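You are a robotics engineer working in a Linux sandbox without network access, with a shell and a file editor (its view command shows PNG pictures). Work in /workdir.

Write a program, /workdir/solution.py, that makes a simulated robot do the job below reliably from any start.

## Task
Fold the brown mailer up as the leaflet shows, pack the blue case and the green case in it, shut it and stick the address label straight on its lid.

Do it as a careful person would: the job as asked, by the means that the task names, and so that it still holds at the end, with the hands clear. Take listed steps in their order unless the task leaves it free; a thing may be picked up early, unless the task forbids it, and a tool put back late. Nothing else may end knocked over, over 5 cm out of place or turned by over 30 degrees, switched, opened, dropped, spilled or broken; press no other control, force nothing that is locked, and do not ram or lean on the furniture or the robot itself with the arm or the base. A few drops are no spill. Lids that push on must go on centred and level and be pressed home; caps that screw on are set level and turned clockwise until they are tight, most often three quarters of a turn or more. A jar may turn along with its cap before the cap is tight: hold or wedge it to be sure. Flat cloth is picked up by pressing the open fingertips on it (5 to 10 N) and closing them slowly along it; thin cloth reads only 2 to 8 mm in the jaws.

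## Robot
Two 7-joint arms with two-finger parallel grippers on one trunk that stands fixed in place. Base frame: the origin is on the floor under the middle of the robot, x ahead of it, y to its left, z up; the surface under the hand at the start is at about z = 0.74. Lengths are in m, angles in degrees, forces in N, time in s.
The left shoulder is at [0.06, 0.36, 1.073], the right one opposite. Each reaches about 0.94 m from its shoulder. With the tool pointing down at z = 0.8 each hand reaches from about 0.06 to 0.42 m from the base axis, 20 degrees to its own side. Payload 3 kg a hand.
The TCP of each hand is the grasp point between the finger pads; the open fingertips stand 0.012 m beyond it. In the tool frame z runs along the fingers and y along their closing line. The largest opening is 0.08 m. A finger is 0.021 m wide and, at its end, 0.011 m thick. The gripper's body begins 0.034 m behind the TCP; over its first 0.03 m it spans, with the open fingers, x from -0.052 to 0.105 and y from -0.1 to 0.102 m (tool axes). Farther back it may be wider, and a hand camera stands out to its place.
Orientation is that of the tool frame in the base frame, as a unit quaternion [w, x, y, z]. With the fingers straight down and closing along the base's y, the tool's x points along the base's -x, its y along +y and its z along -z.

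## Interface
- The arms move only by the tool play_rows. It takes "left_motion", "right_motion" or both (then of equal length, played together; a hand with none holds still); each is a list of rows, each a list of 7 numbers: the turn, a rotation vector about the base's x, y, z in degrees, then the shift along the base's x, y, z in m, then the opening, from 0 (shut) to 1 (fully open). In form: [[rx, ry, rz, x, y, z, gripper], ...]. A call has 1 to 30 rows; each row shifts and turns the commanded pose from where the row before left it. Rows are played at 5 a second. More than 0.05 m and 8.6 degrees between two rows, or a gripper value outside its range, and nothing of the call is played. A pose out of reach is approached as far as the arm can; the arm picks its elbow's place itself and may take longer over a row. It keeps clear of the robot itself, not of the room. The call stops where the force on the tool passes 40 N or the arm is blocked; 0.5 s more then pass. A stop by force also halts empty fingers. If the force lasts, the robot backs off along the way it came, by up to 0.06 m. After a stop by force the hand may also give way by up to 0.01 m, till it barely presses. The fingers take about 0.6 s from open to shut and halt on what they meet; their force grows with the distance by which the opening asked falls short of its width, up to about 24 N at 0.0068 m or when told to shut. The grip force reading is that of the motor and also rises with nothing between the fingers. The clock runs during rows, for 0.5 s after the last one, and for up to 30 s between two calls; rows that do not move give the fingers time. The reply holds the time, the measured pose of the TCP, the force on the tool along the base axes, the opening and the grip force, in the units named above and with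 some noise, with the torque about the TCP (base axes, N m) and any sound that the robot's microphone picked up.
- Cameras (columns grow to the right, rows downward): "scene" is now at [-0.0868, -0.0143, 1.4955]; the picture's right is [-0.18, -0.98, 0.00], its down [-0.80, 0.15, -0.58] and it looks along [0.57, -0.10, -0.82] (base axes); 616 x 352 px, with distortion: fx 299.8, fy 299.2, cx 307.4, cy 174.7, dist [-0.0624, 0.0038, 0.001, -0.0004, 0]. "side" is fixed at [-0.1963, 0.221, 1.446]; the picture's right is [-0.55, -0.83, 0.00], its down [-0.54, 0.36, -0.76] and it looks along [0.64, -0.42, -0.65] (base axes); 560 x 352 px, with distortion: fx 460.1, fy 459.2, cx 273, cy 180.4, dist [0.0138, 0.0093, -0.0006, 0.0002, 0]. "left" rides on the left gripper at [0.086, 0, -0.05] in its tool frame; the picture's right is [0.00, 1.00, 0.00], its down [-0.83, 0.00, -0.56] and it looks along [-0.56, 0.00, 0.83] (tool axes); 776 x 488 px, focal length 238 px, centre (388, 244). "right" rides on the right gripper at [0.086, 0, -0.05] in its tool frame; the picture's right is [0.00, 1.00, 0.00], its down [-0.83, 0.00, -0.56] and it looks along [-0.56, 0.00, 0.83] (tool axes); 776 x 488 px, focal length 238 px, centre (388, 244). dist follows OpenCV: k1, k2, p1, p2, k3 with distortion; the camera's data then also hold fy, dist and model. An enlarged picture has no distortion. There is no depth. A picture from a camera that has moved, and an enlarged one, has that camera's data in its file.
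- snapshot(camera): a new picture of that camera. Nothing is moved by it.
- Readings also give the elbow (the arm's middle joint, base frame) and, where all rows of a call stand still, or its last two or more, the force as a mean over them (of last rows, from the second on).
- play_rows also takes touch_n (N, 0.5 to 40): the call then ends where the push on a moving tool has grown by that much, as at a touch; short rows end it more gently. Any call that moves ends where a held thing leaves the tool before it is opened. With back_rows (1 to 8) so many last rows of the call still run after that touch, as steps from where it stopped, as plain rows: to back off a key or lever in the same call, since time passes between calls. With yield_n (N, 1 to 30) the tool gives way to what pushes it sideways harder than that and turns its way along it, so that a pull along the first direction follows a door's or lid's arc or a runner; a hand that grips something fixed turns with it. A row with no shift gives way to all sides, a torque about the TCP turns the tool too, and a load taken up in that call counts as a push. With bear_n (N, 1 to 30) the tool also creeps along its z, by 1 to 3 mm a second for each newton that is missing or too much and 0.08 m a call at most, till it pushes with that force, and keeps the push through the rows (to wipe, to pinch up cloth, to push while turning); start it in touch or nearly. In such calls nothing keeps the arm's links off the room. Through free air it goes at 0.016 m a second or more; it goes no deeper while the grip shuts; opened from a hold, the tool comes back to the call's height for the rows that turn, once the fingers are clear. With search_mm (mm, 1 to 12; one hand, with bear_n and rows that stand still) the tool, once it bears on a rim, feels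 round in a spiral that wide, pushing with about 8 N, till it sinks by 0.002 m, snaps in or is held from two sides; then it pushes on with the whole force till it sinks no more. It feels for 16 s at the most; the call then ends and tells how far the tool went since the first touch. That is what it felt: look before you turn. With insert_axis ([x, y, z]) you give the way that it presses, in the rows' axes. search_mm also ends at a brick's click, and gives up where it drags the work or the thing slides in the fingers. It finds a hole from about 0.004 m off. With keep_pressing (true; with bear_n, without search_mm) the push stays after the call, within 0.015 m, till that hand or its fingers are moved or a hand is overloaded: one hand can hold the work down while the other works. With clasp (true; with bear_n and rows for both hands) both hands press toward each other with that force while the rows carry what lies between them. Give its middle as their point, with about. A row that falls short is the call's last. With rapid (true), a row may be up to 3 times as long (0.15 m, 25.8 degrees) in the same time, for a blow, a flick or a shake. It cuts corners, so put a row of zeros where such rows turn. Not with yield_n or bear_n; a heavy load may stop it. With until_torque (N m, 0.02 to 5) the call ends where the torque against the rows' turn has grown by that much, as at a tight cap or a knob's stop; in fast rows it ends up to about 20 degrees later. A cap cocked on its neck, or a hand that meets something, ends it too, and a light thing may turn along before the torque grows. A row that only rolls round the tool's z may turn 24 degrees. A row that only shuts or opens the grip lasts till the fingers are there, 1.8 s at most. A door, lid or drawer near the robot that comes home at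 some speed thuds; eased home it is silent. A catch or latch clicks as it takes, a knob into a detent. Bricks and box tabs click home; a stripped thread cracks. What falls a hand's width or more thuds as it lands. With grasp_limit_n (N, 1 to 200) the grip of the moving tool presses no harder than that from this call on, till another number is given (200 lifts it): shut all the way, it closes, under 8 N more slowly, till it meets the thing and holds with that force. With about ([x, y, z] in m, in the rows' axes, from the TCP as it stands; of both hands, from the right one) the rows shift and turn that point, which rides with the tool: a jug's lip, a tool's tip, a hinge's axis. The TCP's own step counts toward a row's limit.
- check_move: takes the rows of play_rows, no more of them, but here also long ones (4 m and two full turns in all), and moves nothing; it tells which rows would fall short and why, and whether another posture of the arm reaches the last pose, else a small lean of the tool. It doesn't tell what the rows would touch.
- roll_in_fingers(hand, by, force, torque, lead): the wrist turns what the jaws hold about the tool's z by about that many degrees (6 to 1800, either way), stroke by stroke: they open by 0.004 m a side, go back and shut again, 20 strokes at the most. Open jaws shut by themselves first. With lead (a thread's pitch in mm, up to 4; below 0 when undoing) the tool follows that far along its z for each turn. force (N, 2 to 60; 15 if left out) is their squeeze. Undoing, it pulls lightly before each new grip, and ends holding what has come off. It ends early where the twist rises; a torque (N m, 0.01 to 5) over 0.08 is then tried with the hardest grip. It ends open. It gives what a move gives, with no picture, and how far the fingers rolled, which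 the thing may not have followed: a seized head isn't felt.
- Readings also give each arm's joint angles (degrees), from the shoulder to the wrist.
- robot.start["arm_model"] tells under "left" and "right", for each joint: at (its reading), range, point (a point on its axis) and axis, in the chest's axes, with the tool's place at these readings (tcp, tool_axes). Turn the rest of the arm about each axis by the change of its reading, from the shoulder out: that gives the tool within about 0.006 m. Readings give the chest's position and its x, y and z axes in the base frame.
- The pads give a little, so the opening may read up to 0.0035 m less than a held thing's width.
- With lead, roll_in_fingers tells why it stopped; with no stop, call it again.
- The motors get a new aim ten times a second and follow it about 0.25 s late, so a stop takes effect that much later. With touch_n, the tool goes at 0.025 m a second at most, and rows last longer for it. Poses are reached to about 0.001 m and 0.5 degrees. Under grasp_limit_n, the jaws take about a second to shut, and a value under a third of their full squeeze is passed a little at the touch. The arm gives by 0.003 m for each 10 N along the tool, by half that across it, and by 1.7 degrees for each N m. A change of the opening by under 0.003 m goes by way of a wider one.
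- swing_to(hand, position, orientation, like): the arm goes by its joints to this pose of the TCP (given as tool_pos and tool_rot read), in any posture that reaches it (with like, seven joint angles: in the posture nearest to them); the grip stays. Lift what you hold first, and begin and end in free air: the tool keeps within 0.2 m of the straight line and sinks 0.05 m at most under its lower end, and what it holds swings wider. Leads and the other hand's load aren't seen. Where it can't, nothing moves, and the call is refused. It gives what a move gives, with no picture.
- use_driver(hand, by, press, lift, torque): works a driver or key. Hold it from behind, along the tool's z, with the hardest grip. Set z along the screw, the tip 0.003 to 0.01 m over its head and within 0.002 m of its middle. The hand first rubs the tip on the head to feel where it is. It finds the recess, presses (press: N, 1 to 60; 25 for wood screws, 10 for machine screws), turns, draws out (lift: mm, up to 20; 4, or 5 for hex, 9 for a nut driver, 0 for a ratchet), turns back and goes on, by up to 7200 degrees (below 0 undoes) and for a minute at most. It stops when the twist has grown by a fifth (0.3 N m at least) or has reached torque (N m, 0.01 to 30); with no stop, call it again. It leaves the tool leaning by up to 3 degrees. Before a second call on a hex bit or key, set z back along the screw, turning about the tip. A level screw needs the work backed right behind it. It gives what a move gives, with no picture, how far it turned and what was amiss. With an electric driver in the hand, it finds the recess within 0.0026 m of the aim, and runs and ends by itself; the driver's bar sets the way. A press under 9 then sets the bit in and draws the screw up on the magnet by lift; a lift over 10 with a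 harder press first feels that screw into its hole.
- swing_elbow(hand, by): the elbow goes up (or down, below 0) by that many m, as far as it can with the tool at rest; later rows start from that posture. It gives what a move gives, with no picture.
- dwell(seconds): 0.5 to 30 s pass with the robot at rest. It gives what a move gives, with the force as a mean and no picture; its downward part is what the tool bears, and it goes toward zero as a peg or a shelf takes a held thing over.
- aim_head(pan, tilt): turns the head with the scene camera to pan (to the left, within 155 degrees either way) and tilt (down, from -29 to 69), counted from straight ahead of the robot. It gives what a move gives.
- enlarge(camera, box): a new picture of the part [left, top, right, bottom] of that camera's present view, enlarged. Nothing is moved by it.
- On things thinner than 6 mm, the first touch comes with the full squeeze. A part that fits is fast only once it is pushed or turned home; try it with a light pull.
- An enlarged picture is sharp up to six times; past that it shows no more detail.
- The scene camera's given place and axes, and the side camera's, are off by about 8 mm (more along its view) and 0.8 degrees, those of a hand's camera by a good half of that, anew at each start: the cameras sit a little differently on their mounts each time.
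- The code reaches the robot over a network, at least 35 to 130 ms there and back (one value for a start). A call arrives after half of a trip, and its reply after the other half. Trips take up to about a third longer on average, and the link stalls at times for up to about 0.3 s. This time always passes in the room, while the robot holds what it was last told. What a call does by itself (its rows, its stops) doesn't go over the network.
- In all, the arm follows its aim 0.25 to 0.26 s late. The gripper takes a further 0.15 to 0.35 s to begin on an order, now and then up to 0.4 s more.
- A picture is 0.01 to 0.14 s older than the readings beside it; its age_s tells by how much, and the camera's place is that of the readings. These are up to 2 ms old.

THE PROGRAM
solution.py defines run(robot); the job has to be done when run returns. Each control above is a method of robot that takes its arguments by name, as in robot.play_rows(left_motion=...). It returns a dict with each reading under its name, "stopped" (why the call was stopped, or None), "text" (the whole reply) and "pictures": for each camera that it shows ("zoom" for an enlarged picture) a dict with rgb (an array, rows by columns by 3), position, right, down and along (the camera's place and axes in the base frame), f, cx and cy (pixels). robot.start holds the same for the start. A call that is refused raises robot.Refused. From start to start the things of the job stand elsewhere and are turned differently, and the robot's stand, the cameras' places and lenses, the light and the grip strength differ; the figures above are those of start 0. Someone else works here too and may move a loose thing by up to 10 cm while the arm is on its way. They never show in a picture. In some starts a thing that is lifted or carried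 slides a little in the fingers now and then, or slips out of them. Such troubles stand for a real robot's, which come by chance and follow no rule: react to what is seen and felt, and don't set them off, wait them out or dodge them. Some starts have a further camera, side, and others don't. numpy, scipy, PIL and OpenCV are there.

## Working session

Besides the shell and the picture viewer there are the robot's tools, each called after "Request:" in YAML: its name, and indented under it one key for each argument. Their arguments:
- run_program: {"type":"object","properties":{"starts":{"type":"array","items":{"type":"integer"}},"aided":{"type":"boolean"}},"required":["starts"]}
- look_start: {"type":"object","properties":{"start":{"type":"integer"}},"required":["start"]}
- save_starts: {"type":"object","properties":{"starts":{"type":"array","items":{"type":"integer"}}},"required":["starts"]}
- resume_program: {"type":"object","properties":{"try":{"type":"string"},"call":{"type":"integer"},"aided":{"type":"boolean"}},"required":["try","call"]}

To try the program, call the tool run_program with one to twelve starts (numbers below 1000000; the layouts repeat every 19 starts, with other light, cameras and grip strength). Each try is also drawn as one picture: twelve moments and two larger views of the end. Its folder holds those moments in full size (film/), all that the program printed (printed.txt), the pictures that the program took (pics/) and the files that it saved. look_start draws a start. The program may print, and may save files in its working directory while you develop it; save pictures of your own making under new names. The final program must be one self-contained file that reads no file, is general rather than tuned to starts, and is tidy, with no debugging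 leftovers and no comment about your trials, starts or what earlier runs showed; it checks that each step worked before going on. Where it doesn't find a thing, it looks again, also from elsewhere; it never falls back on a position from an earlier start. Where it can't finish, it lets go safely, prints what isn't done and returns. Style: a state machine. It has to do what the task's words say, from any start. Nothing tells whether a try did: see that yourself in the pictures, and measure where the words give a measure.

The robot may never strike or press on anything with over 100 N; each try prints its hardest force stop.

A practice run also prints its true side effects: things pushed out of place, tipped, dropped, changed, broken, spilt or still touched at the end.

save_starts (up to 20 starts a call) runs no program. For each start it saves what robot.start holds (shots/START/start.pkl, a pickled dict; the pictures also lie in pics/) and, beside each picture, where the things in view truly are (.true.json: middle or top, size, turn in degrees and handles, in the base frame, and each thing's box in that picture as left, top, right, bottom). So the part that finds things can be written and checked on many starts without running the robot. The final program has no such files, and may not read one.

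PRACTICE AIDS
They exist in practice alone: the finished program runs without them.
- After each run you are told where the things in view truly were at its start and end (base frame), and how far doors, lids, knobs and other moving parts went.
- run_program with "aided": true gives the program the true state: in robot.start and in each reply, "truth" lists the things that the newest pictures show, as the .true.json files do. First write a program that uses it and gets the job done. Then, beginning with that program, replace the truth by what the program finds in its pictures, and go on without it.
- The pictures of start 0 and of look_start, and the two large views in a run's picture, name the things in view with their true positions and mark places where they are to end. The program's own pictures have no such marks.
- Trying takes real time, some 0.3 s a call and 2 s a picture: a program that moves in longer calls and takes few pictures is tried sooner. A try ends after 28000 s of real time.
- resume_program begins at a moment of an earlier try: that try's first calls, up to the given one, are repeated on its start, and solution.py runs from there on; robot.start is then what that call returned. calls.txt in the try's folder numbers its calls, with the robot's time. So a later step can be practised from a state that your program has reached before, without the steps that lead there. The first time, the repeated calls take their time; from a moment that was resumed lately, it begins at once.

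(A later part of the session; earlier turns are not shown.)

Request:
run_program:
  starts: [100,101,102,103,104,105,106,107,108,109,110,111]

```text
start 100: the program ran to its end; ended at 1121 s after 819 calls; force stops 2, the hardest at 40 N; side effects: none; picture: runs/070_start100/film.png
truly, at the start (base frame, m): brown mailer middle [0.398, -0.176, 0.741], turned -92.0 degrees; case middle [0.599, 0.186, 0.748], turned -107.0 degrees; brown mailer inside top [0.402, -0.176, 0.743], turned -92.0 degrees; case middle [0.582, 0.045, 0.748], turned 56.0 degrees; address label middle [0.416, -0.479, 0.815], turned -68.0 degrees; label feeder middle [0.463, -0.461, 0.777], turned -68.0 degrees; brown mailer right inner wall middle [0.392, -0.352, 0.741], turned to -0.0 degrees (shut 90.0, open 0.0); brown mailer right wall top middle [0.393, -0.321, 0.741], turned to -0.0 degrees (shut 90.0, open 0.0); brown mailer right back ear middle [0.468, -0.278, 0.741], turned to 0.0 degrees (shut 90.0, open 0.0); brown mailer right outer wall middle [0.394, -0.289, 0.741], turned to -0.0 degrees (shut 90.0, open 0.0); brown mailer right lid wing middle [0.542, -0.274, 0.741], turned to 0.0 degrees (shut 90.0, open 0.0); brown mailer left lid wing middle [0.548, -0.088, 0.741], turned to 0.0 degrees (shut 90.0, open 0.0); brown mailer right front ear middle [0.322, -0.273, 0.741], turned to -0.0 degrees (shut 90.0, open 0.0); brown mailer left back ear middle [0.474, -0.079, 0.741], turned to 0.0 degrees (shut 90.0, open 0.0); brown mailer back wall middle [0.473, -0.179, 0.741], turned to -0.0 degrees (shut 90.0, open 0.0); brown mailer lid middle [0.546, -0.181, 0.741], turned to -0.0 degrees (shut 90.0, open 0.0)
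truly, at the end (base frame, m): brown mailer middle [0.485, -0.106, 0.741], turned -91.0 degrees; case middle [0.486, -0.107, 0.751], turned -91.0 degrees; brown mailer inside top [0.489, -0.106, 0.743], turned -91.0 degrees; case middle [0.488, -0.108, 0.767], turned 89.0 degrees; address label middle [0.483, -0.125, 0.799], turned -91.0 degrees; guide pin middle [0.44, 0.315, 0.792], turned -90.0 degrees; guide pin middle [0.39, 0.315, 0.792], turned -90.0 degrees; pin block middle [0.415, 0.315, 0.752], turned -90.0 degrees; label feeder middle [0.462, -0.461, 0.777], turned -68.0 degrees; brown mailer right wall top middle [0.483, -0.186, 0.799], turned to 90.8 degrees (shut 90.0, open 0.0); small black plate middle [0.555, 0.325, 0.76], turned -90.0 degrees; small black plate middle [0.555, 0.405, 0.76], turned -90.0 degrees; brown mailer right front ear middle [0.455, -0.186, 0.771], turned to 89.3 degrees (shut 90.0, open 0.0); brown mailer right outer wall middle [0.483, -0.189, 0.771], turned to 89.5 degrees (shut 90.0, open 0.0); brown mailer right lid wing middle [0.485, -0.177, 0.776], turned to 93.7 degrees (shut 90.0, open 0.0); brown mailer right inner wall middle [0.483, -0.182, 0.771], turned to 88.5 degrees (shut 90.0, open 0.0)
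truly, parts that move: brown mailer right inner wall turns from 90 (shut) to 0 (open) degrees: -0 at the start, -0 to -0 on the way, -0 at the end; brown mailer right wall top turns from 90 (shut) to 0 (open) degrees: -0 at the start, -0 to -0 on the way, -0 at the end; brown mailer right back ear turns from 90 (shut) to 0 (open) degrees: 0 at the start, 0 to 0 on the way, 0 at the end; brown mailer right outer wall turns from 90 (shut) to 0 (open) degrees: -0 at the start, -0 to -0 on the way, -0 at the end; brown mailer right lid wing turns from 90 (shut) to 0 (open) degrees: 0 at the start, 0 to 0 on the way, 0 at the end; brown mailer left lid wing turns from 90 (shut) to 0 (open) degrees: 0 at the start, 0 to 0 on the way, 0 at the end; brown mailer right front ear turns from 90 (shut) to 0 (open) degrees: -0 at the start, -0 to -0 on the way, -0 at the end; brown mailer left back ear turns from 90 (shut) to 0 (open) degrees: 0 at the start, 0 to 0 on the way, 0 at the end
label [18.4  3.1] -1.0 rise 1.2
label [18.5 -2.1] 0.0 rise -2.3
The mailer is folded, packed, shut and labelled.

start 101: the program ran to its end; ended at 1120 s after 817 calls; force stops 0; side effects: none; picture: runs/070_start101/film.png
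truly, at the start (base frame, m): brown mailer middle [0.631, -0.062, 0.742], turned -117.0 degrees; case middle [0.731, 0.275, 0.748], turned 156.0 degrees; brown mailer inside top [0.635, -0.064, 0.743], turned -117.0 degrees; case middle [0.781, 0.133, 0.748], turned -16.0 degrees; address label middle [0.797, -0.39, 0.815], turned -119.0 degrees; brown mailer right inner wall middle [0.551, -0.22, 0.742], turned to -0.0 degrees (shut 90.0, open 0.0); brown mailer right wall top middle [0.566, -0.192, 0.742], turned to -0.0 degrees (shut 90.0, open 0.0); brown mailer right outer wall middle [0.58, -0.163, 0.742], turned to -0.0 degrees (shut 90.0, open 0.0); brown mailer right front ear middle [0.521, -0.118, 0.742], turned to -0.0 degrees (shut 90.0, open 0.0); brown mailer right back ear middle [0.651, -0.184, 0.742], turned to -0.0 degrees (shut 90.0, open 0.0); guide pin middle [0.59, 0.365, 0.792], turned -90.0 degrees; brown mailer right lid wing middle [0.72, -0.212, 0.742], turned to -0.0 degrees (shut 90.0, open 0.0); brown mailer front wall middle [0.565, -0.029, 0.742], turned to -0.0 degrees (shut 90.0, open 0.0); guide pin middle [0.64, 0.365, 0.792], turned -90.0 degrees; brown mailer back wall middle [0.698, -0.096, 0.742], turned to -0.1 degrees (shut 90.0, open 0.0); pin block middle [0.615, 0.365, 0.752], turned -90.0 degrees
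truly, at the end (base frame, m): brown mailer middle [0.567, -0.059, 0.741], turned -90.0 degrees; case middle [0.567, -0.061, 0.751], turned -90.0 degrees; brown mailer inside top [0.571, -0.059, 0.743], turned -90.0 degrees; case middle [0.571, -0.06, 0.767], turned -90.0 degrees; address label middle [0.565, -0.076, 0.799], turned -91.0 degrees; guide pin middle [0.59, 0.365, 0.792], turned -90.0 degrees; guide pin middle [0.64, 0.365, 0.792], turned -90.0 degrees; pin block middle [0.615, 0.365, 0.752], turned -90.0 degrees; brown mailer right wall top middle [0.567, -0.139, 0.799], turned to 91.3 degrees (shut 90.0, open 0.0); brown mailer right front ear middle [0.538, -0.139, 0.771], turned to 89.3 degrees (shut 90.0, open 0.0); brown mailer right outer wall middle [0.567, -0.142, 0.771], turned to 89.5 degrees (shut 90.0, open 0.0); brown mailer right inner wall middle [0.567, -0.135, 0.771], turned to 88.0 degrees (shut 90.0, open 0.0); brown mailer right lid wing middle [0.569, -0.129, 0.776], turned to 93.9 degrees (shut 90.0, open 0.0); brown mailer right back ear middle [0.592, -0.139, 0.768], turned to 89.4 degrees (shut 90.0, open 0.0); nest tray middle [0.615, 0.54, 0.757], turned -90.0 degrees; brown mailer lid middle [0.567, -0.059, 0.797], turned to 91.7 degrees (shut 90.0, open 0.0)
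truly, parts that move: brown mailer right inner wall turns from 90 (shut) to 0 (open) degrees: -0 at the start, -0 to -0 on the way, -0 at the end; brown mailer right wall top turns from 90 (shut) to 0 (open) degrees: -0 at the start, -0 to -0 on the way, -0 at the end; brown mailer right outer wall turns from 90 (shut) to 0 (open) degrees: -0 at the start, -0 to -0 on the way, -0 at the end; brown mailer right front ear turns from 90 (shut) to 0 (open) degrees: -0 at the start, -0 to -0 on the way, -0 at the end; brown mailer right back ear turns from 90 (shut) to 0 (open) degrees: -0 at the start, -0 to -0 on the way, -0 at the end; brown mailer right lid wing turns from 90 (shut) to 0 (open) degrees: -0 at the start, -0 to -0 on the way, -0 at the end; brown mailer front wall turns from 90 (shut) to 0 (open) degrees: -0 at the start, -0 to -0 on the way, -0 at the end; brown mailer back wall turns from 90 (shut) to 0 (open) degrees: -0.1 at the start, -0.1 to -0.1 on the way, -0.1 at the end
label [16.7  7.9] -0.8 rise -0.6
label [16.9 -1.5] -0.0 rise -1.9
The mailer is folded, packed, shut and labelled.

start 102: the program ran to its end; ended at 1180 s after 871 calls; force stops 0; side effects: none; picture: runs/070_start102/film.png
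truly, at the start (base frame, m): brown mailer middle [0.716, -0.092, 0.742], turned 100.0 degrees; case middle [0.451, 0.064, 0.748], turned -42.0 degrees; brown mailer inside top [0.712, -0.093, 0.743], turned 100.0 degrees; case middle [0.566, 0.12, 0.748], turned 94.0 degrees; address label middle [0.433, -0.477, 0.815], turned -69.0 degrees; brown mailer right inner wall middle [0.684, 0.082, 0.742], turned to -0.0 degrees (shut 90.0, open 0.0); label feeder middle [0.48, -0.459, 0.777], turned -69.0 degrees; brown mailer right wall top middle [0.69, 0.051, 0.742], turned to -0.0 degrees (shut 90.0, open 0.0); brown mailer right outer wall middle [0.696, 0.019, 0.742], turned to -0.0 degrees (shut 90.0, open 0.0); brown mailer right back ear middle [0.626, -0.007, 0.742], turned to -0.0 degrees (shut 90.0, open 0.0); brown mailer right front ear middle [0.77, 0.019, 0.742], turned to -0.0 degrees (shut 90.0, open 0.0); brown mailer right lid wing middle [0.554, -0.027, 0.742], turned to -0.0 degrees (shut 90.0, open 0.0); brown mailer left lid wing middle [0.587, -0.209, 0.742], turned to -0.0 degrees (shut 90.0, open 0.0); small black plate middle [0.605, 0.325, 0.76], turned -90.0 degrees; brown mailer left back ear middle [0.661, -0.203, 0.742], turned to 0.0 degrees (shut 90.0, open 0.0); brown mailer left inner wall middle [0.747, -0.266, 0.742], turned to -0.0 degrees (shut 90.0, open 0.0)
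truly, at the end (base frame, m): brown mailer middle [0.485, -0.1, 0.741], turned -89.0 degrees; case middle [0.484, -0.101, 0.767], turned 91.0 degrees; address label middle [0.482, -0.119, 0.799], turned -89.0 degrees; guide pin middle [0.44, 0.315, 0.792], turned -90.0 degrees; guide pin middle [0.49, 0.315, 0.792], turned -90.0 degrees; pin block middle [0.465, 0.315, 0.752], turned -90.0 degrees; label feeder middle [0.48, -0.459, 0.777], turned -69.0 degrees; brown mailer right wall top middle [0.487, -0.181, 0.799], turned to 91.4 degrees (shut 90.0, open 0.0); brown mailer right front ear middle [0.458, -0.181, 0.771], turned to 89.3 degrees (shut 90.0, open 0.0); brown mailer right outer wall middle [0.487, -0.184, 0.771], turned to 89.5 degrees (shut 90.0, open 0.0); brown mailer right lid wing middle [0.488, -0.171, 0.776], turned to 93.6 degrees (shut 90.0, open 0.0); brown mailer right inner wall middle [0.487, -0.177, 0.771], turned to 87.9 degrees (shut 90.0, open 0.0); nest tray middle [0.465, 0.49, 0.757], turned -90.0 degrees; brown mailer right back ear middle [0.512, -0.18, 0.768], turned to 89.4 degrees (shut 90.0, open 0.0); small black plate middle [0.605, 0.325, 0.76], turned -90.0 degrees; small black plate middle [0.605, 0.405, 0.76], turned -90.0 degrees
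truly, parts that move: brown mailer right inner wall turns from 90 (shut) to 0 (open) degrees: -0 at the start, -0 to -0 on the way, -0 at the end; brown mailer right wall top turns from 90 (shut) to 0 (open) degrees: -0 at the start, -0 to -0 on the way, -0 at the end; brown mailer right outer wall turns from 90 (shut) to 0 (open) degrees: -0 at the start, -0 to -0 on the way, -0 at the end; brown mailer right back ear turns from 90 (shut) to 0 (open) degrees: -0 at the start, -0 to -0 on the way, -0 at the end; brown mailer right front ear turns from 90 (shut) to 0 (open) degrees: -0 at the start, -0 to -0 on the way, 0 at the end; brown mailer right lid wing turns from 90 (shut) to 0 (open) degrees: -0 at the start, -0 to -0 on the way, -0 at the end; brown mailer left lid wing turns from 90 (shut) to 0 (open) degrees: -0 at the start, -0 to -0 on the way, -0 at the end; brown mailer left back ear turns from 90 (shut) to 0 (open) degrees: 0 at the start, 0 to 0 on the way, 0 at the end
label [18.4  6. ] 0.0 rise 4.9
label [18.4 -4.4] -0.4 rise -1.1
The mailer is folded, packed, shut and labelled.

start 103: the program ran to its end; ended at 1122 s after 856 calls; force stops 0; side effects: none; picture: runs/070_start103/film.png
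truly, at the start (base frame, m): brown mailer middle [0.528, -0.12, 0.741], turned -104.0 degrees; case middle [0.734, 0.2, 0.748], turned 80.0 degrees; brown mailer inside top [0.532, -0.121, 0.743], turned -104.0 degrees; case middle [0.669, 0.065, 0.748], turned -111.0 degrees; address label middle [0.65, -0.473, 0.815], turned -63.0 degrees; brown mailer right inner wall middle [0.486, -0.292, 0.741], turned to -0.0 degrees (shut 90.0, open 0.0); brown mailer right wall top middle [0.494, -0.261, 0.741], turned to -0.0 degrees (shut 90.0, open 0.0); brown mailer right outer wall middle [0.501, -0.23, 0.741], turned to -0.0 degrees (shut 90.0, open 0.0); brown mailer right back ear middle [0.575, -0.235, 0.741], turned to 0.0 degrees (shut 90.0, open 0.0); brown mailer right front ear middle [0.434, -0.2, 0.741], turned to -0.0 degrees (shut 90.0, open 0.0); brown mailer left inner wall middle [0.571, 0.051, 0.741], turned to -0.0 degrees (shut 90.0, open 0.0); brown mailer left wall top middle [0.563, 0.02, 0.741], turned to -0.0 degrees (shut 90.0, open 0.0); brown mailer right lid wing middle [0.649, -0.246, 0.741], turned to 0.0 degrees (shut 90.0, open 0.0); label feeder middle [0.694, -0.451, 0.777], turned -63.0 degrees; guide pin middle [0.54, 0.315, 0.792], turned -90.0 degrees; brown mailer left outer wall middle [0.555, -0.011, 0.741], turned to -0.0 degrees (shut 90.0, open 0.0)
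truly, at the end (base frame, m): brown mailer middle [0.491, -0.09, 0.741], turned -89.0 degrees; case middle [0.493, -0.09, 0.751], turned 91.0 degrees; brown mailer inside top [0.495, -0.09, 0.743], turned -89.0 degrees; case middle [0.495, -0.09, 0.767], turned -89.0 degrees; address label middle [0.489, -0.106, 0.799], turned -90.0 degrees; guide pin middle [0.49, 0.315, 0.792], turned -90.0 degrees; guide pin middle [0.54, 0.315, 0.792], turned -90.0 degrees; pin block middle [0.515, 0.315, 0.752], turned -90.0 degrees; brown mailer right wall top middle [0.492, -0.17, 0.799], turned to 90.9 degrees (shut 90.0, open 0.0); brown mailer right front ear middle [0.463, -0.17, 0.771], turned to 89.3 degrees (shut 90.0, open 0.0); brown mailer right outer wall middle [0.492, -0.173, 0.771], turned to 89.5 degrees (shut 90.0, open 0.0); brown mailer right lid wing middle [0.494, -0.16, 0.776], turned to 93.5 degrees (shut 90.0, open 0.0); brown mailer right inner wall middle [0.492, -0.166, 0.771], turned to 88.3 degrees (shut 90.0, open 0.0); brown mailer right back ear middle [0.517, -0.17, 0.768], turned to 89.4 degrees (shut 90.0, open 0.0); nest tray middle [0.515, 0.49, 0.757], turned -90.0 degrees; brown mailer lid middle [0.491, -0.09, 0.797], turned to 91.7 degrees (shut 90.0, open 0.0)
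truly, parts that move: brown mailer right inner wall turns from 90 (shut) to 0 (open) degrees: -0 at the start, -0 to -0 on the way, -0 at the end; brown mailer right wall top turns from 90 (shut) to 0 (open) degrees: -0 at the start, -0 to -0 on the way, -0 at the end; brown mailer right outer wall turns from 90 (shut) to 0 (open) degrees: -0 at the start, -0 to -0 on the way, -0 at the end; brown mailer right back ear turns from 90 (shut) to 0 (open) degrees: 0 at the start, 0 to 0 on the way, 0 at the end; brown mailer right front ear turns from 90 (shut) to 0 (open) degrees: -0 at the start, -0 to -0 on the way, -0 at the end; brown mailer left inner wall turns from 90 (shut) to 0 (open) degrees: -0 at the start, -0 to -0 on the way, -0 at the end; brown mailer left wall top turns from 90 (shut) to 0 (open) degrees: -0 at the start, -0 to -0 on the way, -0 at the end; brown mailer right lid wing turns from 90 (shut) to 0 (open) degrees: 0 at the start, 0 to 0 on the way, 0 at the end
label [16.2  6.3] -1.2 rise 2.2
label [16.  -2.1] -0.9 rise -2.2
The mailer is folded, packed, shut and labelled.

start 104: the program ran to its end; ended at 1256 s after 957 calls; force stops 2, the hardest at 40 N; side effects: none; picture: runs/070_start104/film.png
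truly, at the start (base frame, m): brown mailer middle [0.452, -0.288, 0.742], turned 23.0 degrees; case middle [0.349, 0.041, 0.748], turned -102.0 degrees; brown mailer inside top [0.451, -0.285, 0.743], turned 23.0 degrees; case middle [0.536, 0.036, 0.748], turned -21.0 degrees; address label middle [0.549, -0.439, 0.815], turned -118.0 degrees; brown mailer left front ear middle [0.389, -0.394, 0.742], turned to -0.0 degrees (shut 90.0, open 0.0); brown mailer right lid wing middle [0.48, -0.117, 0.742], turned to -0.0 degrees (shut 90.0, open 0.0); label feeder middle [0.593, -0.462, 0.777], turned -118.0 degrees; brown mailer tuck flap middle [0.368, -0.089, 0.742], turned to 0.0 degrees (shut 90.0, open 0.0); brown mailer front wall middle [0.481, -0.357, 0.742], turned to -0.0 degrees (shut 90.0, open 0.0); guide pin middle [0.39, 0.265, 0.792], turned -90.0 degrees; brown mailer left outer wall middle [0.349, -0.332, 0.742], turned to -0.0 degrees (shut 90.0, open 0.0); brown mailer left wall top middle [0.319, -0.345, 0.742], turned to -0.0 degrees (shut 90.0, open 0.0); brown mailer lid middle [0.395, -0.153, 0.742], turned to -0.0 degrees (shut 90.0, open 0.0); brown mailer left inner wall middle [0.29, -0.357, 0.742], turned to -0.0 degrees (shut 90.0, open 0.0); small black plate middle [0.505, 0.275, 0.76], turned -90.0 degrees
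truly, at the end (base frame, m): brown mailer middle [0.482, -0.146, 0.741], turned -88.0 degrees; case middle [0.483, -0.145, 0.751], turned -88.0 degrees; brown mailer inside top [0.486, -0.146, 0.743], turned -88.0 degrees; case middle [0.482, -0.147, 0.767], turned -88.0 degrees; address label middle [0.472, -0.374, 0.74], turned -13.0 degrees; guide pin middle [0.39, 0.265, 0.792], turned -90.0 degrees; guide pin middle [0.34, 0.265, 0.792], turned -90.0 degrees; small black plate middle [0.505, 0.355, 0.76], turned -90.0 degrees; small black plate middle [0.505, 0.275, 0.76], turned -90.0 degrees; pin block middle [0.365, 0.265, 0.752], turned -90.0 degrees; ribbed rest middle [0.505, 0.315, 0.748], turned -90.0 degrees; nest tray middle [0.365, 0.44, 0.757], turned -90.0 degrees; gripper head middle [0.605, 0.445, 0.793], turned -90.0 degrees; brown mailer right wall top middle [0.485, -0.226, 0.799], turned to 93.6 degrees (shut 90.0, open 0.0); brown mailer right front ear middle [0.457, -0.227, 0.77], turned to 89.3 degrees (shut 90.0, open 0.0); parking stand middle [0.605, 0.445, 0.761], turned -90.0 degrees
truly, parts that move: brown mailer left front ear turns from 90 (shut) to 0 (open) degrees: -0 at the start, -0 to -0 on the way, 0 at the end; brown mailer right lid wing turns from 90 (shut) to 0 (open) degrees: -0 at the start, -0 to -0 on the way, -0 at the end; brown mailer tuck flap turns from 90 (shut) to 0 (open) degrees: 0 at the start, 0 to 0 on the way, 0 at the end; brown mailer front wall turns from 90 (shut) to 0 (open) degrees: -0 at the start, -0 to -0 on the way, -0 at the end; brown mailer left outer wall turns from 90 (shut) to 0 (open) degrees: -0 at the start, -0 to -0 on the way, -0 at the end; brown mailer left wall top turns from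 90 (shut) to 0 (open) degrees: -0 at the start, -0 to -0 on the way, -0 at the end; brown mailer lid turns from 90 (shut) to 0 (open) degrees: -0 at the start, -0 to -0 on the way, 0 at the end; brown mailer left inner wall turns from 90 (shut) to 0 (open) degrees: -0 at the start, -0 to -0 on the way, -0 at the end
Not done: sticking the label on; pressing the label down; ma

start 105: the program ran to its end; ended at 1105 s after 818 calls; force stops 0; side effects: none; picture: runs/070_start105/film.png
truly, at the start (base frame, m): brown mailer middle [0.541, -0.098, 0.742], turned -105.0 degrees; case middle [0.68, 0.104, 0.748], turned 70.0 degrees; brown mailer inside top [0.544, -0.099, 0.743], turned -105.0 degrees; case middle [0.767, 0.227, 0.748], turned -29.0 degrees; address label middle [0.64, -0.358, 0.815], turned -119.0 degrees; brown mailer right wall top middle [0.502, -0.238, 0.742], turned to -0.0 degrees (shut 90.0, open 0.0); brown mailer right inner wall middle [0.494, -0.268, 0.742], turned to -0.0 degrees (shut 90.0, open 0.0); brown mailer right back ear middle [0.585, -0.213, 0.742], turned to -0.0 degrees (shut 90.0, open 0.0); brown mailer right outer wall middle [0.511, -0.207, 0.742], turned to -0.0 degrees (shut 90.0, open 0.0); brown mailer right lid wing middle [0.658, -0.226, 0.742], turned to -0.0 degrees (shut 90.0, open 0.0); label feeder middle [0.684, -0.382, 0.777], turned -119.0 degrees; brown mailer right front ear middle [0.444, -0.175, 0.742], turned to -0.0 degrees (shut 90.0, open 0.0); brown mailer back wall middle [0.613, -0.118, 0.742], turned to -0.1 degrees (shut 90.0, open 0.0); brown mailer lid middle [0.683, -0.137, 0.742], turned to -0.0 degrees (shut 90.0, open 0.0); brown mailer left inner wall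 middle [0.587, 0.072, 0.742], turned to -0.0 degrees (shut 90.0, open 0.0); brown mailer front wall middle [0.469, -0.079, 0.742], turned to -0.0 degrees (shut 90.0, open 0.0)
truly, at the end (base frame, m): brown mailer middle [0.515, -0.045, 0.741], turned -91.0 degrees; case middle [0.517, -0.044, 0.751], turned 85.0 degrees; brown mailer inside top [0.519, -0.045, 0.743], turned -91.0 degrees; case middle [0.517, -0.041, 0.767], turned -94.0 degrees; address label middle [0.513, -0.06, 0.799], turned -91.0 degrees; guide pin middle [0.49, 0.365, 0.792], turned -90.0 degrees; guide pin middle [0.54, 0.365, 0.792], turned -90.0 degrees; pin block middle [0.515, 0.365, 0.752], turned -90.0 degrees; brown mailer right wall top middle [0.513, -0.125, 0.8], turned to 89.8 degrees (shut 90.0, open 0.0); brown mailer right front ear middle [0.484, -0.124, 0.771], turned to 89.3 degrees (shut 90.0, open 0.0); brown mailer right outer wall middle [0.513, -0.128, 0.771], turned to 89.5 degrees (shut 90.0, open 0.0); brown mailer right inner wall middle [0.514, -0.121, 0.771], turned to 89.5 degrees (shut 90.0, open 0.0); brown mailer right lid wing middle [0.516, -0.115, 0.776], turned to 94.6 degrees (shut 90.0, open 0.0); nest tray middle [0.515, 0.54, 0.757], turned -90.0 degrees; small black plate middle [0.655, 0.375, 0.76], turned -90.0 degrees; brown mailer right back ear middle [0.539, -0.125, 0.768], turned to 89.4 degrees (shut 90.0, open 0.0)
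truly, parts that move: brown mailer right wall top turns from 90 (shut) to 0 (open) degrees: -0 at the start, -0 to -0 on the way, -0 at the end; brown mailer right inner wall turns from 90 (shut) to 0 (open) degrees: -0 at the start, -0 to -0 on the way, -0 at the end; brown mailer right back ear turns from 90 (shut) to 0 (open) degrees: -0 at the start, -0 to -0 on the way, -0 at the end; brown mailer right outer wall turns from 90 (shut) to 0 (open) degrees: -0 at the start, -0 to -0 on the way, 0 at the end; brown mailer right lid wing turns from 90 (shut) to 0 (open) degrees: -0 at the start, -0 to -0 on the way, 0 at the end; brown mailer right front ear turns from 90 (shut) to 0 (open) degrees: -0 at the start, -0 to -0 on the way, -0 at the end; brown mailer back wall turns from 90 (shut) to 0 (open) degrees: -0.1 at the start, -0.1 to -0.1 on the way, -0.1 at the end; brown mailer lid turns from 90 (shut) to 0 (open) degrees: -0 at the start, -0 to -0 on the way, -0 at the end
label [16.3  7.1] 0.5 rise 2.5
label [15.7 -1.3] 0.2 rise -2.4
The mailer is folded, packed, shut and labelled.

start 106: the program ran to its end; ended at 1069 s after 796 calls; force stops 0; side effects: none; picture: runs/070_start106/film.png
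truly, at the start (base frame, m): brown mailer middle [0.574, -0.162, 0.742], turned -42.0 degrees; case middle [0.523, 0.212, 0.748], turned -62.0 degrees; brown mailer inside top [0.577, -0.159, 0.743], turned -42.0 degrees; case middle [0.684, 0.151, 0.748], turned 144.0 degrees; address label middle [0.561, -0.444, 0.815], turned -69.0 degrees; brown mailer left lid wing middle [0.602, 0.009, 0.742], turned to -0.0 degrees (shut 90.0, open 0.0); brown mailer left back ear middle [0.548, -0.042, 0.742], turned to 0.0 degrees (shut 90.0, open 0.0); label feeder middle [0.608, -0.426, 0.777], turned -69.0 degrees; brown mailer left inner wall middle [0.442, -0.045, 0.742], turned to -0.0 degrees (shut 90.0, open 0.0); brown mailer right front ear middle [0.6, -0.283, 0.742], turned to -0.0 degrees (shut 90.0, open 0.0); brown mailer left wall top middle [0.466, -0.066, 0.742], turned to -0.0 degrees (shut 90.0, open 0.0); brown mailer front wall middle [0.525, -0.218, 0.742], turned to -0.0 degrees (shut 90.0, open 0.0); brown mailer left outer wall middle [0.49, -0.087, 0.742], turned to -0.0 degrees (shut 90.0, open 0.0); brown mailer lid middle [0.672, -0.052, 0.742], turned to -0.0 degrees (shut 90.0, open 0.0); brown mailer tuck flap middle [0.718, 0.0, 0.742], turned to 0.0 degrees (shut 90.0, open 0.0); guide pin middle [0.54, 0.365, 0.792], turned -90.0 degrees
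truly, at the end (base frame, m): brown mailer middle [0.494, -0.054, 0.741], turned -87.0 degrees; case middle [0.495, -0.054, 0.751], turned -88.0 degrees; brown mailer inside top [0.498, -0.054, 0.743], turned -87.0 degrees; case middle [0.496, -0.055, 0.767], turned 92.0 degrees; address label middle [0.491, -0.072, 0.799], turned -88.0 degrees; guide pin middle [0.49, 0.365, 0.792], turned -90.0 degrees; guide pin middle [0.54, 0.365, 0.792], turned -90.0 degrees; pin block middle [0.515, 0.365, 0.752], turned -90.0 degrees; brown mailer right wall top middle [0.498, -0.135, 0.799], turned to 92.8 degrees (shut 90.0, open 0.0); label feeder middle [0.608, -0.426, 0.777], turned -69.0 degrees; brown mailer right front ear middle [0.469, -0.136, 0.771], turned to 89.3 degrees (shut 90.0, open 0.0); brown mailer right outer wall middle [0.498, -0.138, 0.771], turned to 89.5 degrees (shut 90.0, open 0.0); brown mailer right inner wall middle [0.497, -0.131, 0.771], turned to 86.4 degrees (shut 90.0, open 0.0); brown mailer right lid wing middle [0.499, -0.125, 0.776], turned to 94.4 degrees (shut 90.0, open 0.0); brown mailer right back ear middle [0.523, -0.133, 0.768], turned to 89.4 degrees (shut 90.0, open 0.0); nest tray middle [0.515, 0.54, 0.757], turned -90.0 degrees
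truly, parts that move: brown mailer left lid wing turns from 90 (shut) to 0 (open) degrees: -0 at the start, -0 to -0 on the way, -0 at the end; brown mailer left back ear turns from 90 (shut) to 0 (open) degrees: 0 at the start, 0 to 0 on the way, 0 at the end; brown mailer left inner wall turns from 90 (shut) to 0 (open) degrees: -0 at the start, -0 to -0 on the way, -0 at the end; brown mailer right front ear turns from 90 (shut) to 0 (open) degrees: -0 at the start, -0 to -0 on the way, -0 at the end; brown mailer left wall top turns from 90 (shut) to 0 (open) degrees: -0 at the start, -0 to -0 on the way, -0 at the end; brown mailer front wall turns from 90 (shut) to 0 (open) degrees: -0 at the start, -0 to -0 on the way, -0 at the end; brown mailer left outer wall turns from 90 (shut) to 0 (open) degrees: -0 at the start, -0 to -0 on the way, -0 at the end; brown mailer lid turns from 90 (shut) to 0 (open) degrees: -0 at the start, -0 to -0 on the way, 0 at the end
label [17.3  1.7] -0.4 rise -0.5
label [17.5 -4.5] -0.5 rise -2.0
The mailer is folded, packed, shut and labelled.

start 107: the program ran to its end; ended at 1157 s after 858 calls; force stops 0; side effects: none; picture: runs/070_start107/film.png
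truly, at the start (base frame, m): brown mailer middle [0.627, -0.158, 0.742], turned -30.0 degrees; case middle [0.696, 0.238, 0.748], turned -43.0 degrees; brown mailer inside top [0.629, -0.155, 0.743], turned -30.0 degrees; case middle [0.522, 0.068, 0.748], turned -137.0 degrees; address label middle [0.625, -0.434, 0.815], turned -60.0 degrees; brown mailer left inner wall middle [0.475, -0.069, 0.742], turned to -0.0 degrees (shut 90.0, open 0.0); brown mailer left lid wing middle [0.622, 0.015, 0.742], turned to -0.0 degrees (shut 90.0, open 0.0); brown mailer left back ear middle [0.578, -0.045, 0.742], turned to 0.0 degrees (shut 90.0, open 0.0); brown mailer left wall top middle [0.502, -0.085, 0.742], turned to -0.0 degrees (shut 90.0, open 0.0); brown mailer left outer wall middle [0.53, -0.101, 0.742], turned to -0.0 degrees (shut 90.0, open 0.0); guide pin middle [0.49, 0.365, 0.792], turned -90.0 degrees; guide pin middle [0.54, 0.365, 0.792], turned -90.0 degrees; brown mailer lid middle [0.702, -0.031, 0.742], turned to -0.0 degrees (shut 90.0, open 0.0); brown mailer left front ear middle [0.504, -0.171, 0.742], turned to -0.0 degrees (shut 90.0, open 0.0); brown mailer back wall middle [0.665, -0.094, 0.742], turned to -0.1 degrees (shut 90.0, open 0.0); brown mailer tuck flap middle [0.737, 0.028, 0.742], turned to 0.0 degrees (shut 90.0, open 0.0)
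truly, at the end (base frame, m): brown mailer middle [0.501, -0.057, 0.741], turned -85.0 degrees; case middle [0.499, -0.055, 0.751], turned -86.0 degrees; brown mailer inside top [0.505, -0.056, 0.743], turned -85.0 degrees; case middle [0.5, -0.054, 0.767], turned -87.0 degrees; address label middle [0.501, -0.075, 0.799], turned -85.0 degrees; guide pin middle [0.49, 0.365, 0.792], turned -90.0 degrees; guide pin middle [0.54, 0.365, 0.792], turned -90.0 degrees; pin block middle [0.515, 0.365, 0.752], turned -90.0 degrees; brown mailer right wall top middle [0.507, -0.137, 0.799], turned to 92.3 degrees (shut 90.0, open 0.0); brown mailer right front ear middle [0.479, -0.139, 0.771], turned to 89.3 degrees (shut 90.0, open 0.0); brown mailer right outer wall middle [0.507, -0.14, 0.771], turned to 89.5 degrees (shut 90.0, open 0.0); brown mailer right inner wall middle [0.507, -0.133, 0.771], turned to 87.0 degrees (shut 90.0, open 0.0); brown mailer right lid wing middle [0.508, -0.126, 0.776], turned to 95.3 degrees (shut 90.0, open 0.0); brown mailer right back ear middle [0.532, -0.135, 0.768], turned to 89.4 degrees (shut 90.0, open 0.0); small black plate middle [0.655, 0.375, 0.76], turned -90.0 degrees; nest tray middle [0.515, 0.54, 0.757], turned -90.0 degrees
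truly, parts that move: brown mailer left inner wall turns from 90 (shut) to 0 (open) degrees: -0 at the start, -0 to -0 on the way, -0 at the end; brown mailer left lid wing turns from 90 (shut) to 0 (open) degrees: -0 at the start, -0 to -0 on the way, -0 at the end; brown mailer left back ear turns from 90 (shut) to 0 (open) degrees: 0 at the start, 0 to 0 on the way, 0 at the end; brown mailer left wall top turns from 90 (shut) to 0 (open) degrees: -0 at the start, -0 to -0 on the way, -0 at the end; brown mailer left outer wall turns from 90 (shut) to 0 (open) degrees: -0 at the start, -0 to -0 on the way, -0 at the end; brown mailer lid turns from 90 (shut) to 0 (open) degrees: -0 at the start, -0 to -0 on the way, 0 at the end; brown mailer left front ear turns from 90 (shut) to 0 (open) degrees: -0 at the start, -0 to -0 on the way, -0 at the end; brown mailer back wall turns from 90 (shut) to 0 (open) degrees: -0.1 at the start, -0.1 to -0.1 on the way, -0.1 at the end
label [18.3  6.9] 0.6 rise -2.1
label [18.  -0.7] 0.7 rise -3.3
The mailer is folded, packed, shut and labelled.

start 108: the program ran to its end; ended at 1131 s after 845 calls; force stops 0; side effects: none; picture: runs/070_start108/film.png
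truly, at the start (base frame, m): brown mailer middle [0.671, -0.094, 0.742], turned 155.0 degrees; case middle [0.522, 0.176, 0.748], turned 105.0 degrees; brown mailer inside top [0.669, -0.098, 0.743], turned 155.0 degrees; case middle [0.772, 0.157, 0.748], turned -65.0 degrees; address label middle [0.661, -0.47, 0.815], turned -90.0 degrees; brown mailer right lid wing middle [0.525, -0.188, 0.742], turned to -0.0 degrees (shut 90.0, open 0.0); brown mailer tuck flap middle [0.58, -0.29, 0.742], turned to 0.0 degrees (shut 90.0, open 0.0); guide pin middle [0.59, 0.315, 0.792], turned -90.0 degrees; guide pin middle [0.54, 0.315, 0.792], turned -90.0 degrees; brown mailer lid middle [0.609, -0.228, 0.742], turned to -0.0 degrees (shut 90.0, open 0.0); brown mailer right back ear middle [0.55, -0.118, 0.742], turned to -0.0 degrees (shut 90.0, open 0.0); brown mailer back wall middle [0.64, -0.162, 0.742], turned to -0.1 degrees (shut 90.0, open 0.0); pin block middle [0.565, 0.315, 0.752], turned -90.0 degrees; brown mailer right wall top middle [0.54, -0.033, 0.742], turned to -0.0 degrees (shut 90.0, open 0.0); brown mailer right outer wall middle [0.569, -0.047, 0.742], turned to -0.0 degrees (shut 90.0, open 0.0); brown mailer right inner wall middle [0.511, -0.02, 0.742], turned to -0.0 degrees (shut 90.0, open 0.0)
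truly, at the end (base frame, m): brown mailer middle [0.521, -0.101, 0.741], turned -89.0 degrees; case middle [0.522, -0.102, 0.751], turned 91.0 degrees; brown mailer inside top [0.525, -0.101, 0.743], turned -89.0 degrees; case middle [0.519, -0.098, 0.767], turned -89.0 degrees; address label middle [0.519, -0.121, 0.799], turned -89.0 degrees; guide pin middle [0.54, 0.315, 0.792], turned -90.0 degrees; guide pin middle [0.59, 0.315, 0.792], turned -90.0 degrees; brown mailer right wall top middle [0.523, -0.181, 0.799], turned to 92.4 degrees (shut 90.0, open 0.0); pin block middle [0.565, 0.315, 0.752], turned -90.0 degrees; brown mailer right front ear middle [0.495, -0.182, 0.771], turned to 89.3 degrees (shut 90.0, open 0.0); brown mailer right outer wall middle [0.523, -0.185, 0.771], turned to 89.5 degrees (shut 90.0, open 0.0); brown mailer right lid wing middle [0.525, -0.172, 0.776], turned to 93.7 degrees (shut 90.0, open 0.0); brown mailer right inner wall middle [0.523, -0.177, 0.771], turned to 86.9 degrees (shut 90.0, open 0.0); brown mailer right back ear middle [0.549, -0.181, 0.768], turned to 89.4 degrees (shut 90.0, open 0.0); nest tray middle [0.565, 0.49, 0.757], turned -90.0 degrees; brown mailer lid middle [0.522, -0.101, 0.797], turned to 91.7 degrees (shut 90.0, open 0.0)
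truly, parts that move: brown mailer right lid wing turns from 90 (shut) to 0 (open) degrees: -0 at the start, -0 to -0 on the way, -0 at the end; brown mailer tuck flap turns from 90 (shut) to 0 (open) degrees: 0 at the start, 0 to 0 on the way, 0 at the end; brown mailer lid turns from 90 (shut) to 0 (open) degrees: -0 at the start, -0 to -0 on the way, -0 at the end; brown mailer right back ear turns from 90 (shut) to 0 (open) degrees: -0 at the start, -0 to -0 on the way, -0 at the end; brown mailer back wall turns from 90 (shut) to 0 (open) degrees: -0.1 at the start, -0.1 to -0.1 on the way, -0.1 at the end; brown mailer right wall top turns from 90 (shut) to 0 (open) degrees: -0 at the start, -0 to -0 on the way, -0 at the end; brown mailer right outer wall turns from 90 (shut) to 0 (open) degrees: -0 at the start, -0 to -0 on the way, -0 at the end; brown mailer right inner wall turns from 90 (shut) to 0 (open) degrees: -0 at the start, -0 to -0 on the way, -0 at the end
label [19.1  5.9] -0.4 rise 2.8
label [19.3 -2.8] -0.2 rise -2.3
The mailer is folded, packed, shut and labelled.

start 109: the program ran to its end; ended at 1131 s after 832 calls; force stops 0; side effects: none; picture: runs/070_start109/film.png
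truly, at the start (base frame, m): brown mailer middle [0.484, -0.229, 0.742], turned -41.0 degrees; case middle [0.378, 0.09, 0.748], turned -46.0 degrees; brown mailer inside top [0.486, -0.226, 0.743], turned -41.0 degrees; case middle [0.495, 0.079, 0.748], turned -124.0 degrees; address label middle [0.551, -0.466, 0.815], turned -80.0 degrees; leaflet middle [0.781, -0.055, 0.873], turned -76.0 degrees; brown mailer tuck flap middle [0.627, -0.067, 0.742], turned to -0.0 degrees (shut 90.0, open 0.0); brown mailer lid middle [0.581, -0.119, 0.742], turned to 0.0 degrees (shut 90.0, open 0.0); brown mailer left lid wing middle [0.511, -0.058, 0.742], turned to 0.2 degrees (shut 90.0, open 0.0); brown mailer right lid wing middle [0.65, -0.181, 0.742], turned to -0.0 degrees (shut 90.0, open 0.0); brown mailer front wall middle [0.434, -0.285, 0.742], turned to -0.0 degrees (shut 90.0, open 0.0); brown mailer right front ear middle [0.51, -0.35, 0.742], turned to -0.0 degrees (shut 90.0, open 0.0); brown mailer back wall middle [0.533, -0.173, 0.742], turned to -0.0 degrees (shut 90.0, open 0.0); brown mailer left back ear middle [0.457, -0.109, 0.742], turned to 0.0 degrees (shut 90.0, open 0.0); brown mailer left front ear middle [0.361, -0.218, 0.742], turned to 0.0 degrees (shut 90.0, open 0.0); label feeder middle [0.601, -0.457, 0.777], turned -80.0 degrees
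truly, at the end (base frame, m): brown mailer middle [0.505, -0.108, 0.741], turned -92.0 degrees; case middle [0.506, -0.109, 0.751], turned -92.0 degrees; brown mailer inside top [0.509, -0.108, 0.743], turned -92.0 degrees; case middle [0.507, -0.108, 0.767], turned -92.0 degrees; address label middle [0.501, -0.127, 0.799], turned -92.0 degrees; guide pin middle [0.39, 0.315, 0.792], turned -90.0 degrees; guide pin middle [0.34, 0.315, 0.792], turned -90.0 degrees; small black plate middle [0.505, 0.325, 0.76], turned -90.0 degrees; pin block middle [0.365, 0.315, 0.752], turned -90.0 degrees; small black plate middle [0.505, 0.405, 0.76], turned -90.0 degrees; brown mailer right wall top middle [0.503, -0.188, 0.799], turned to 91.3 degrees (shut 90.0, open 0.0); ribbed rest middle [0.505, 0.365, 0.748], turned -90.0 degrees; brown mailer right front ear middle [0.474, -0.187, 0.771], turned to 89.3 degrees (shut 90.0, open 0.0); brown mailer right outer wall middle [0.503, -0.191, 0.771], turned to 89.5 degrees (shut 90.0, open 0.0); brown mailer right lid wing middle [0.505, -0.179, 0.776], turned to 93.5 degrees (shut 90.0, open 0.0); brown mailer right inner wall middle [0.503, -0.184, 0.771], turned to 88.0 degrees (shut 90.0, open 0.0)
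truly, parts that move: brown mailer tuck flap turns from 90 (shut) to 0 (open) degrees: -0 at the start, -0 to -0 on the way, -0 at the end; brown mailer lid turns from 90 (shut) to 0 (open) degrees: 0 at the start, 0 to 0 on the way, 0 at the end; brown mailer left lid wing turns from 90 (shut) to 0 (open) degrees: 0.2 at the start, 0.2 to 0.2 on the way, 0.2 at the end; brown mailer right lid wing turns from 90 (shut) to 0 (open) degrees: -0 at the start, -0 to -0 on the way, -0 at the end; brown mailer front wall turns from 90 (shut) to 0 (open) degrees: -0 at the start, -0 to -0 on the way, -0 at the end; brown mailer right front ear turns from 90 (shut) to 0 (open) degrees: -0 at the start, -0 to -0 on the way, 0 at the end; brown mailer back wall turns from 90 (shut) to 0 (open) degrees: -0 at the start, -0 to -0 on the way, -0 at the end; brown mailer left back ear turns from 90 (shut) to 0 (open) degrees: 0 at the start, 0 to 0 on the way, 0 at the end
label [18.7  2.8] -0.6 rise 2.2
label [19.  -4.2] -0.0 rise -1.8
The mailer is folded, packed, shut and labelled.

start 110: the program ran to its end; ended at 1082 s after 805 calls; force stops 0; side effects: none; picture: runs/070_start110/film.png
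truly, at the start (base frame, m): brown mailer middle [0.49, -0.317, 0.742], turned 85.0 degrees; case middle [0.452, 0.128, 0.748], turned 87.0 degrees; brown mailer inside top [0.486, -0.316, 0.743], turned 85.0 degrees; case middle [0.404, -0.038, 0.748], turned 136.0 degrees; address label middle [0.603, -0.527, 0.815], turned -79.0 degrees; brown mailer right inner wall middle [0.504, -0.141, 0.742], turned to -0.0 degrees (shut 90.0, open 0.0); brown mailer right wall top middle [0.502, -0.172, 0.742], turned to -0.0 degrees (shut 90.0, open 0.0); brown mailer right outer wall middle [0.499, -0.205, 0.742], turned to -0.0 degrees (shut 90.0, open 0.0); brown mailer right front ear middle [0.57, -0.224, 0.742], turned to -0.0 degrees (shut 90.0, open 0.0); brown mailer left back ear middle [0.409, -0.41, 0.742], turned to 0.0 degrees (shut 90.0, open 0.0); brown mailer left inner wall middle [0.475, -0.492, 0.742], turned to -0.0 degrees (shut 90.0, open 0.0); brown mailer left wall top middle [0.478, -0.461, 0.742], turned to -0.0 degrees (shut 90.0, open 0.0); brown mailer left lid wing middle [0.335, -0.397, 0.742], turned to -0.0 degrees (shut 90.0, open 0.0); brown mailer right back ear middle [0.425, -0.211, 0.742], turned to -0.0 degrees (shut 90.0, open 0.0); brown mailer left outer wall middle [0.48, -0.429, 0.742], turned to -0.0 degrees (shut 90.0, open 0.0); brown mailer back wall middle [0.415, -0.311, 0.742], turned to -0.1 degrees (shut 90.0, open 0.0)
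truly, at the end (base frame, m): brown mailer middle [0.493, -0.155, 0.741], turned -87.0 degrees; case middle [0.496, -0.155, 0.751], turned 92.0 degrees; brown mailer inside top [0.497, -0.155, 0.743], turned -87.0 degrees; case middle [0.494, -0.154, 0.767], turned 92.0 degrees; address label middle [0.491, -0.174, 0.799], turned -88.0 degrees; guide pin middle [0.44, 0.265, 0.792], turned -90.0 degrees; guide pin middle [0.39, 0.265, 0.792], turned -90.0 degrees; brown mailer right wall top middle [0.497, -0.235, 0.799], turned to 91.2 degrees (shut 90.0, open 0.0); brown mailer right front ear middle [0.468, -0.236, 0.771], turned to 89.3 degrees (shut 90.0, open 0.0); brown mailer right outer wall middle [0.497, -0.238, 0.771], turned to 89.5 degrees (shut 90.0, open 0.0); brown mailer right lid wing middle [0.498, -0.225, 0.776], turned to 93.9 degrees (shut 90.0, open 0.0); pin block middle [0.415, 0.265, 0.752], turned -90.0 degrees; brown mailer right inner wall middle [0.497, -0.231, 0.771], turned to 88.1 degrees (shut 90.0, open 0.0); nest tray middle [0.415, 0.44, 0.757], turned -90.0 degrees; small black plate middle [0.555, 0.355, 0.76], turned -90.0 degrees; brown mailer right back ear middle [0.522, -0.234, 0.768], turned to 89.4 degrees (shut 90.0, open 0.0)
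truly, parts that move: brown mailer right inner wall turns from 90 (shut) to 0 (open) degrees: -0 at the start, -0 to -0 on the way, -0 at the end; brown mailer right wall top turns from 90 (shut) to 0 (open) degrees: -0 at the start, -0 to -0 on the way, -0 at the end; brown mailer right outer wall turns from 90 (shut) to 0 (open) degrees: -0 at the start, -0 to -0 on the way, -0 at the end; brown mailer right front ear turns from 90 (shut) to 0 (open) degrees: -0 at the start, -0 to -0 on the way, -0 at the end; brown mailer left back ear turns from 90 (shut) to 0 (open) degrees: 0 at the start, 0 to 0 on the way, 0 at the end; brown mailer left inner wall turns from 90 (shut) to 0 (open) degrees: -0 at the start, -0 to -0 on the way, -0 at the end; brown mailer left wall top turns from 90 (shut) to 0 (open) degrees: -0 at the start, -0 to -0 on the way, -0 at the end; brown mailer left lid wing turns from 90 (shut) to 0 (open) degrees: -0 at the start, -0 to -0 on the way, -0 at the end
label [18.6  6.5] -1.0 rise -2.0
label [18.9 -3.3] 0.0 rise -1.5
The mailer is folded, packed, shut and labelled.

start 111: the program ran to its end; ended at 1114 s after 799 calls; force stops 0; side effects: none; picture: runs/070_start111/film.png
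truly, at the start (base frame, m): brown mailer middle [0.612, -0.153, 0.742], turned -59.0 degrees; case middle [0.623, 0.162, 0.748], turned -140.0 degrees; brown mailer inside top [0.615, -0.151, 0.743], turned -59.0 degrees; case middle [0.512, 0.279, 0.748], turned 19.0 degrees; address label middle [0.496, -0.403, 0.815], turned -59.0 degrees; label feeder middle [0.539, -0.377, 0.777], turned -59.0 degrees; guide pin middle [0.49, 0.365, 0.792], turned -90.0 degrees; brown mailer front wall middle [0.548, -0.192, 0.742], turned to -0.0 degrees (shut 90.0, open 0.0); guide pin middle [0.54, 0.365, 0.792], turned -90.0 degrees; brown mailer right front ear middle [0.601, -0.276, 0.742], turned to -0.0 degrees (shut 90.0, open 0.0); brown mailer left front ear middle [0.498, -0.106, 0.742], turned to -0.0 degrees (shut 90.0, open 0.0); brown mailer right outer wall middle [0.67, -0.249, 0.742], turned to -0.0 degrees (shut 90.0, open 0.0); pin block middle [0.515, 0.365, 0.752], turned -90.0 degrees; brown mailer right wall top middle [0.687, -0.277, 0.742], turned to -0.0 degrees (shut 90.0, open 0.0); brown mailer left inner wall middle [0.52, -0.002, 0.742], turned to -0.0 degrees (shut 90.0, open 0.0); brown mailer left outer wall middle [0.553, -0.057, 0.742], turned to -0.0 degrees (shut 90.0, open 0.0)
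truly, at the end (base frame, m): brown mailer middle [0.499, -0.039, 0.741], turned -86.0 degrees; case middle [0.5, -0.041, 0.751], turned -86.0 degrees; brown mailer inside top [0.503, -0.038, 0.743], turned -86.0 degrees; case middle [0.501, -0.04, 0.767], turned 94.0 degrees; address label middle [0.498, -0.058, 0.799], turned -86.0 degrees; guide pin middle [0.49, 0.365, 0.792], turned -90.0 degrees; guide pin middle [0.54, 0.365, 0.792], turned -90.0 degrees; label feeder middle [0.539, -0.377, 0.777], turned -59.0 degrees; pin block middle [0.515, 0.365, 0.752], turned -90.0 degrees; brown mailer right wall top middle [0.504, -0.119, 0.799], turned to 91.7 degrees (shut 90.0, open 0.0); brown mailer right front ear middle [0.476, -0.12, 0.771], turned to 89.3 degrees (shut 90.0, open 0.0); brown mailer right outer wall middle [0.504, -0.122, 0.771], turned to 89.5 degrees (shut 90.0, open 0.0); brown mailer right inner wall middle [0.504, -0.115, 0.771], turned to 87.6 degrees (shut 90.0, open 0.0); brown mailer right lid wing middle [0.505, -0.109, 0.776], turned to 94.2 degrees (shut 90.0, open 0.0); nest tray middle [0.515, 0.54, 0.757], turned -90.0 degrees; small black plate middle [0.655, 0.375, 0.76], turned -90.0 degrees
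truly, parts that move: brown mailer front wall turns from 90 (shut) to 0 (open) degrees: -0 at the start, -0 to -0 on the way, -0 at the end; brown mailer right front ear turns from 90 (shut) to 0 (open) degrees: -0 at the start, -0 to -0 on the way, -0 at the end; brown mailer left front ear turns from 90 (shut) to 0 (open) degrees: -0 at the start, -0 to -0 on the way, -0 at the end; brown mailer right outer wall turns from 90 (shut) to 0 (open) degrees: -0 at the start, -0 to -0 on the way, -0 at the end; brown mailer right wall top turns from 90 (shut) to 0 (open) degrees: -0 at the start, -0 to -0 on the way, -0 at the end; brown mailer left inner wall turns from 90 (shut) to 0 (open) degrees: -0 at the start, -0 to -0 on the way, -0 at the end; brown mailer left outer wall turns from 90 (shut) to 0 (open) degrees: -0 at the start, -0 to -0 on the way, -0 at the end; brown mailer left lid wing turns from 90 (shut) to 0 (open) degrees: -0 at the start, -0 to -0 on the way, -0 at the end
label [18.8  7.3] -0.4 rise -0.5
label [18.7 -0.7] -0.4 rise -3.8
The mailer is folded, packed, shut and labelled.
```

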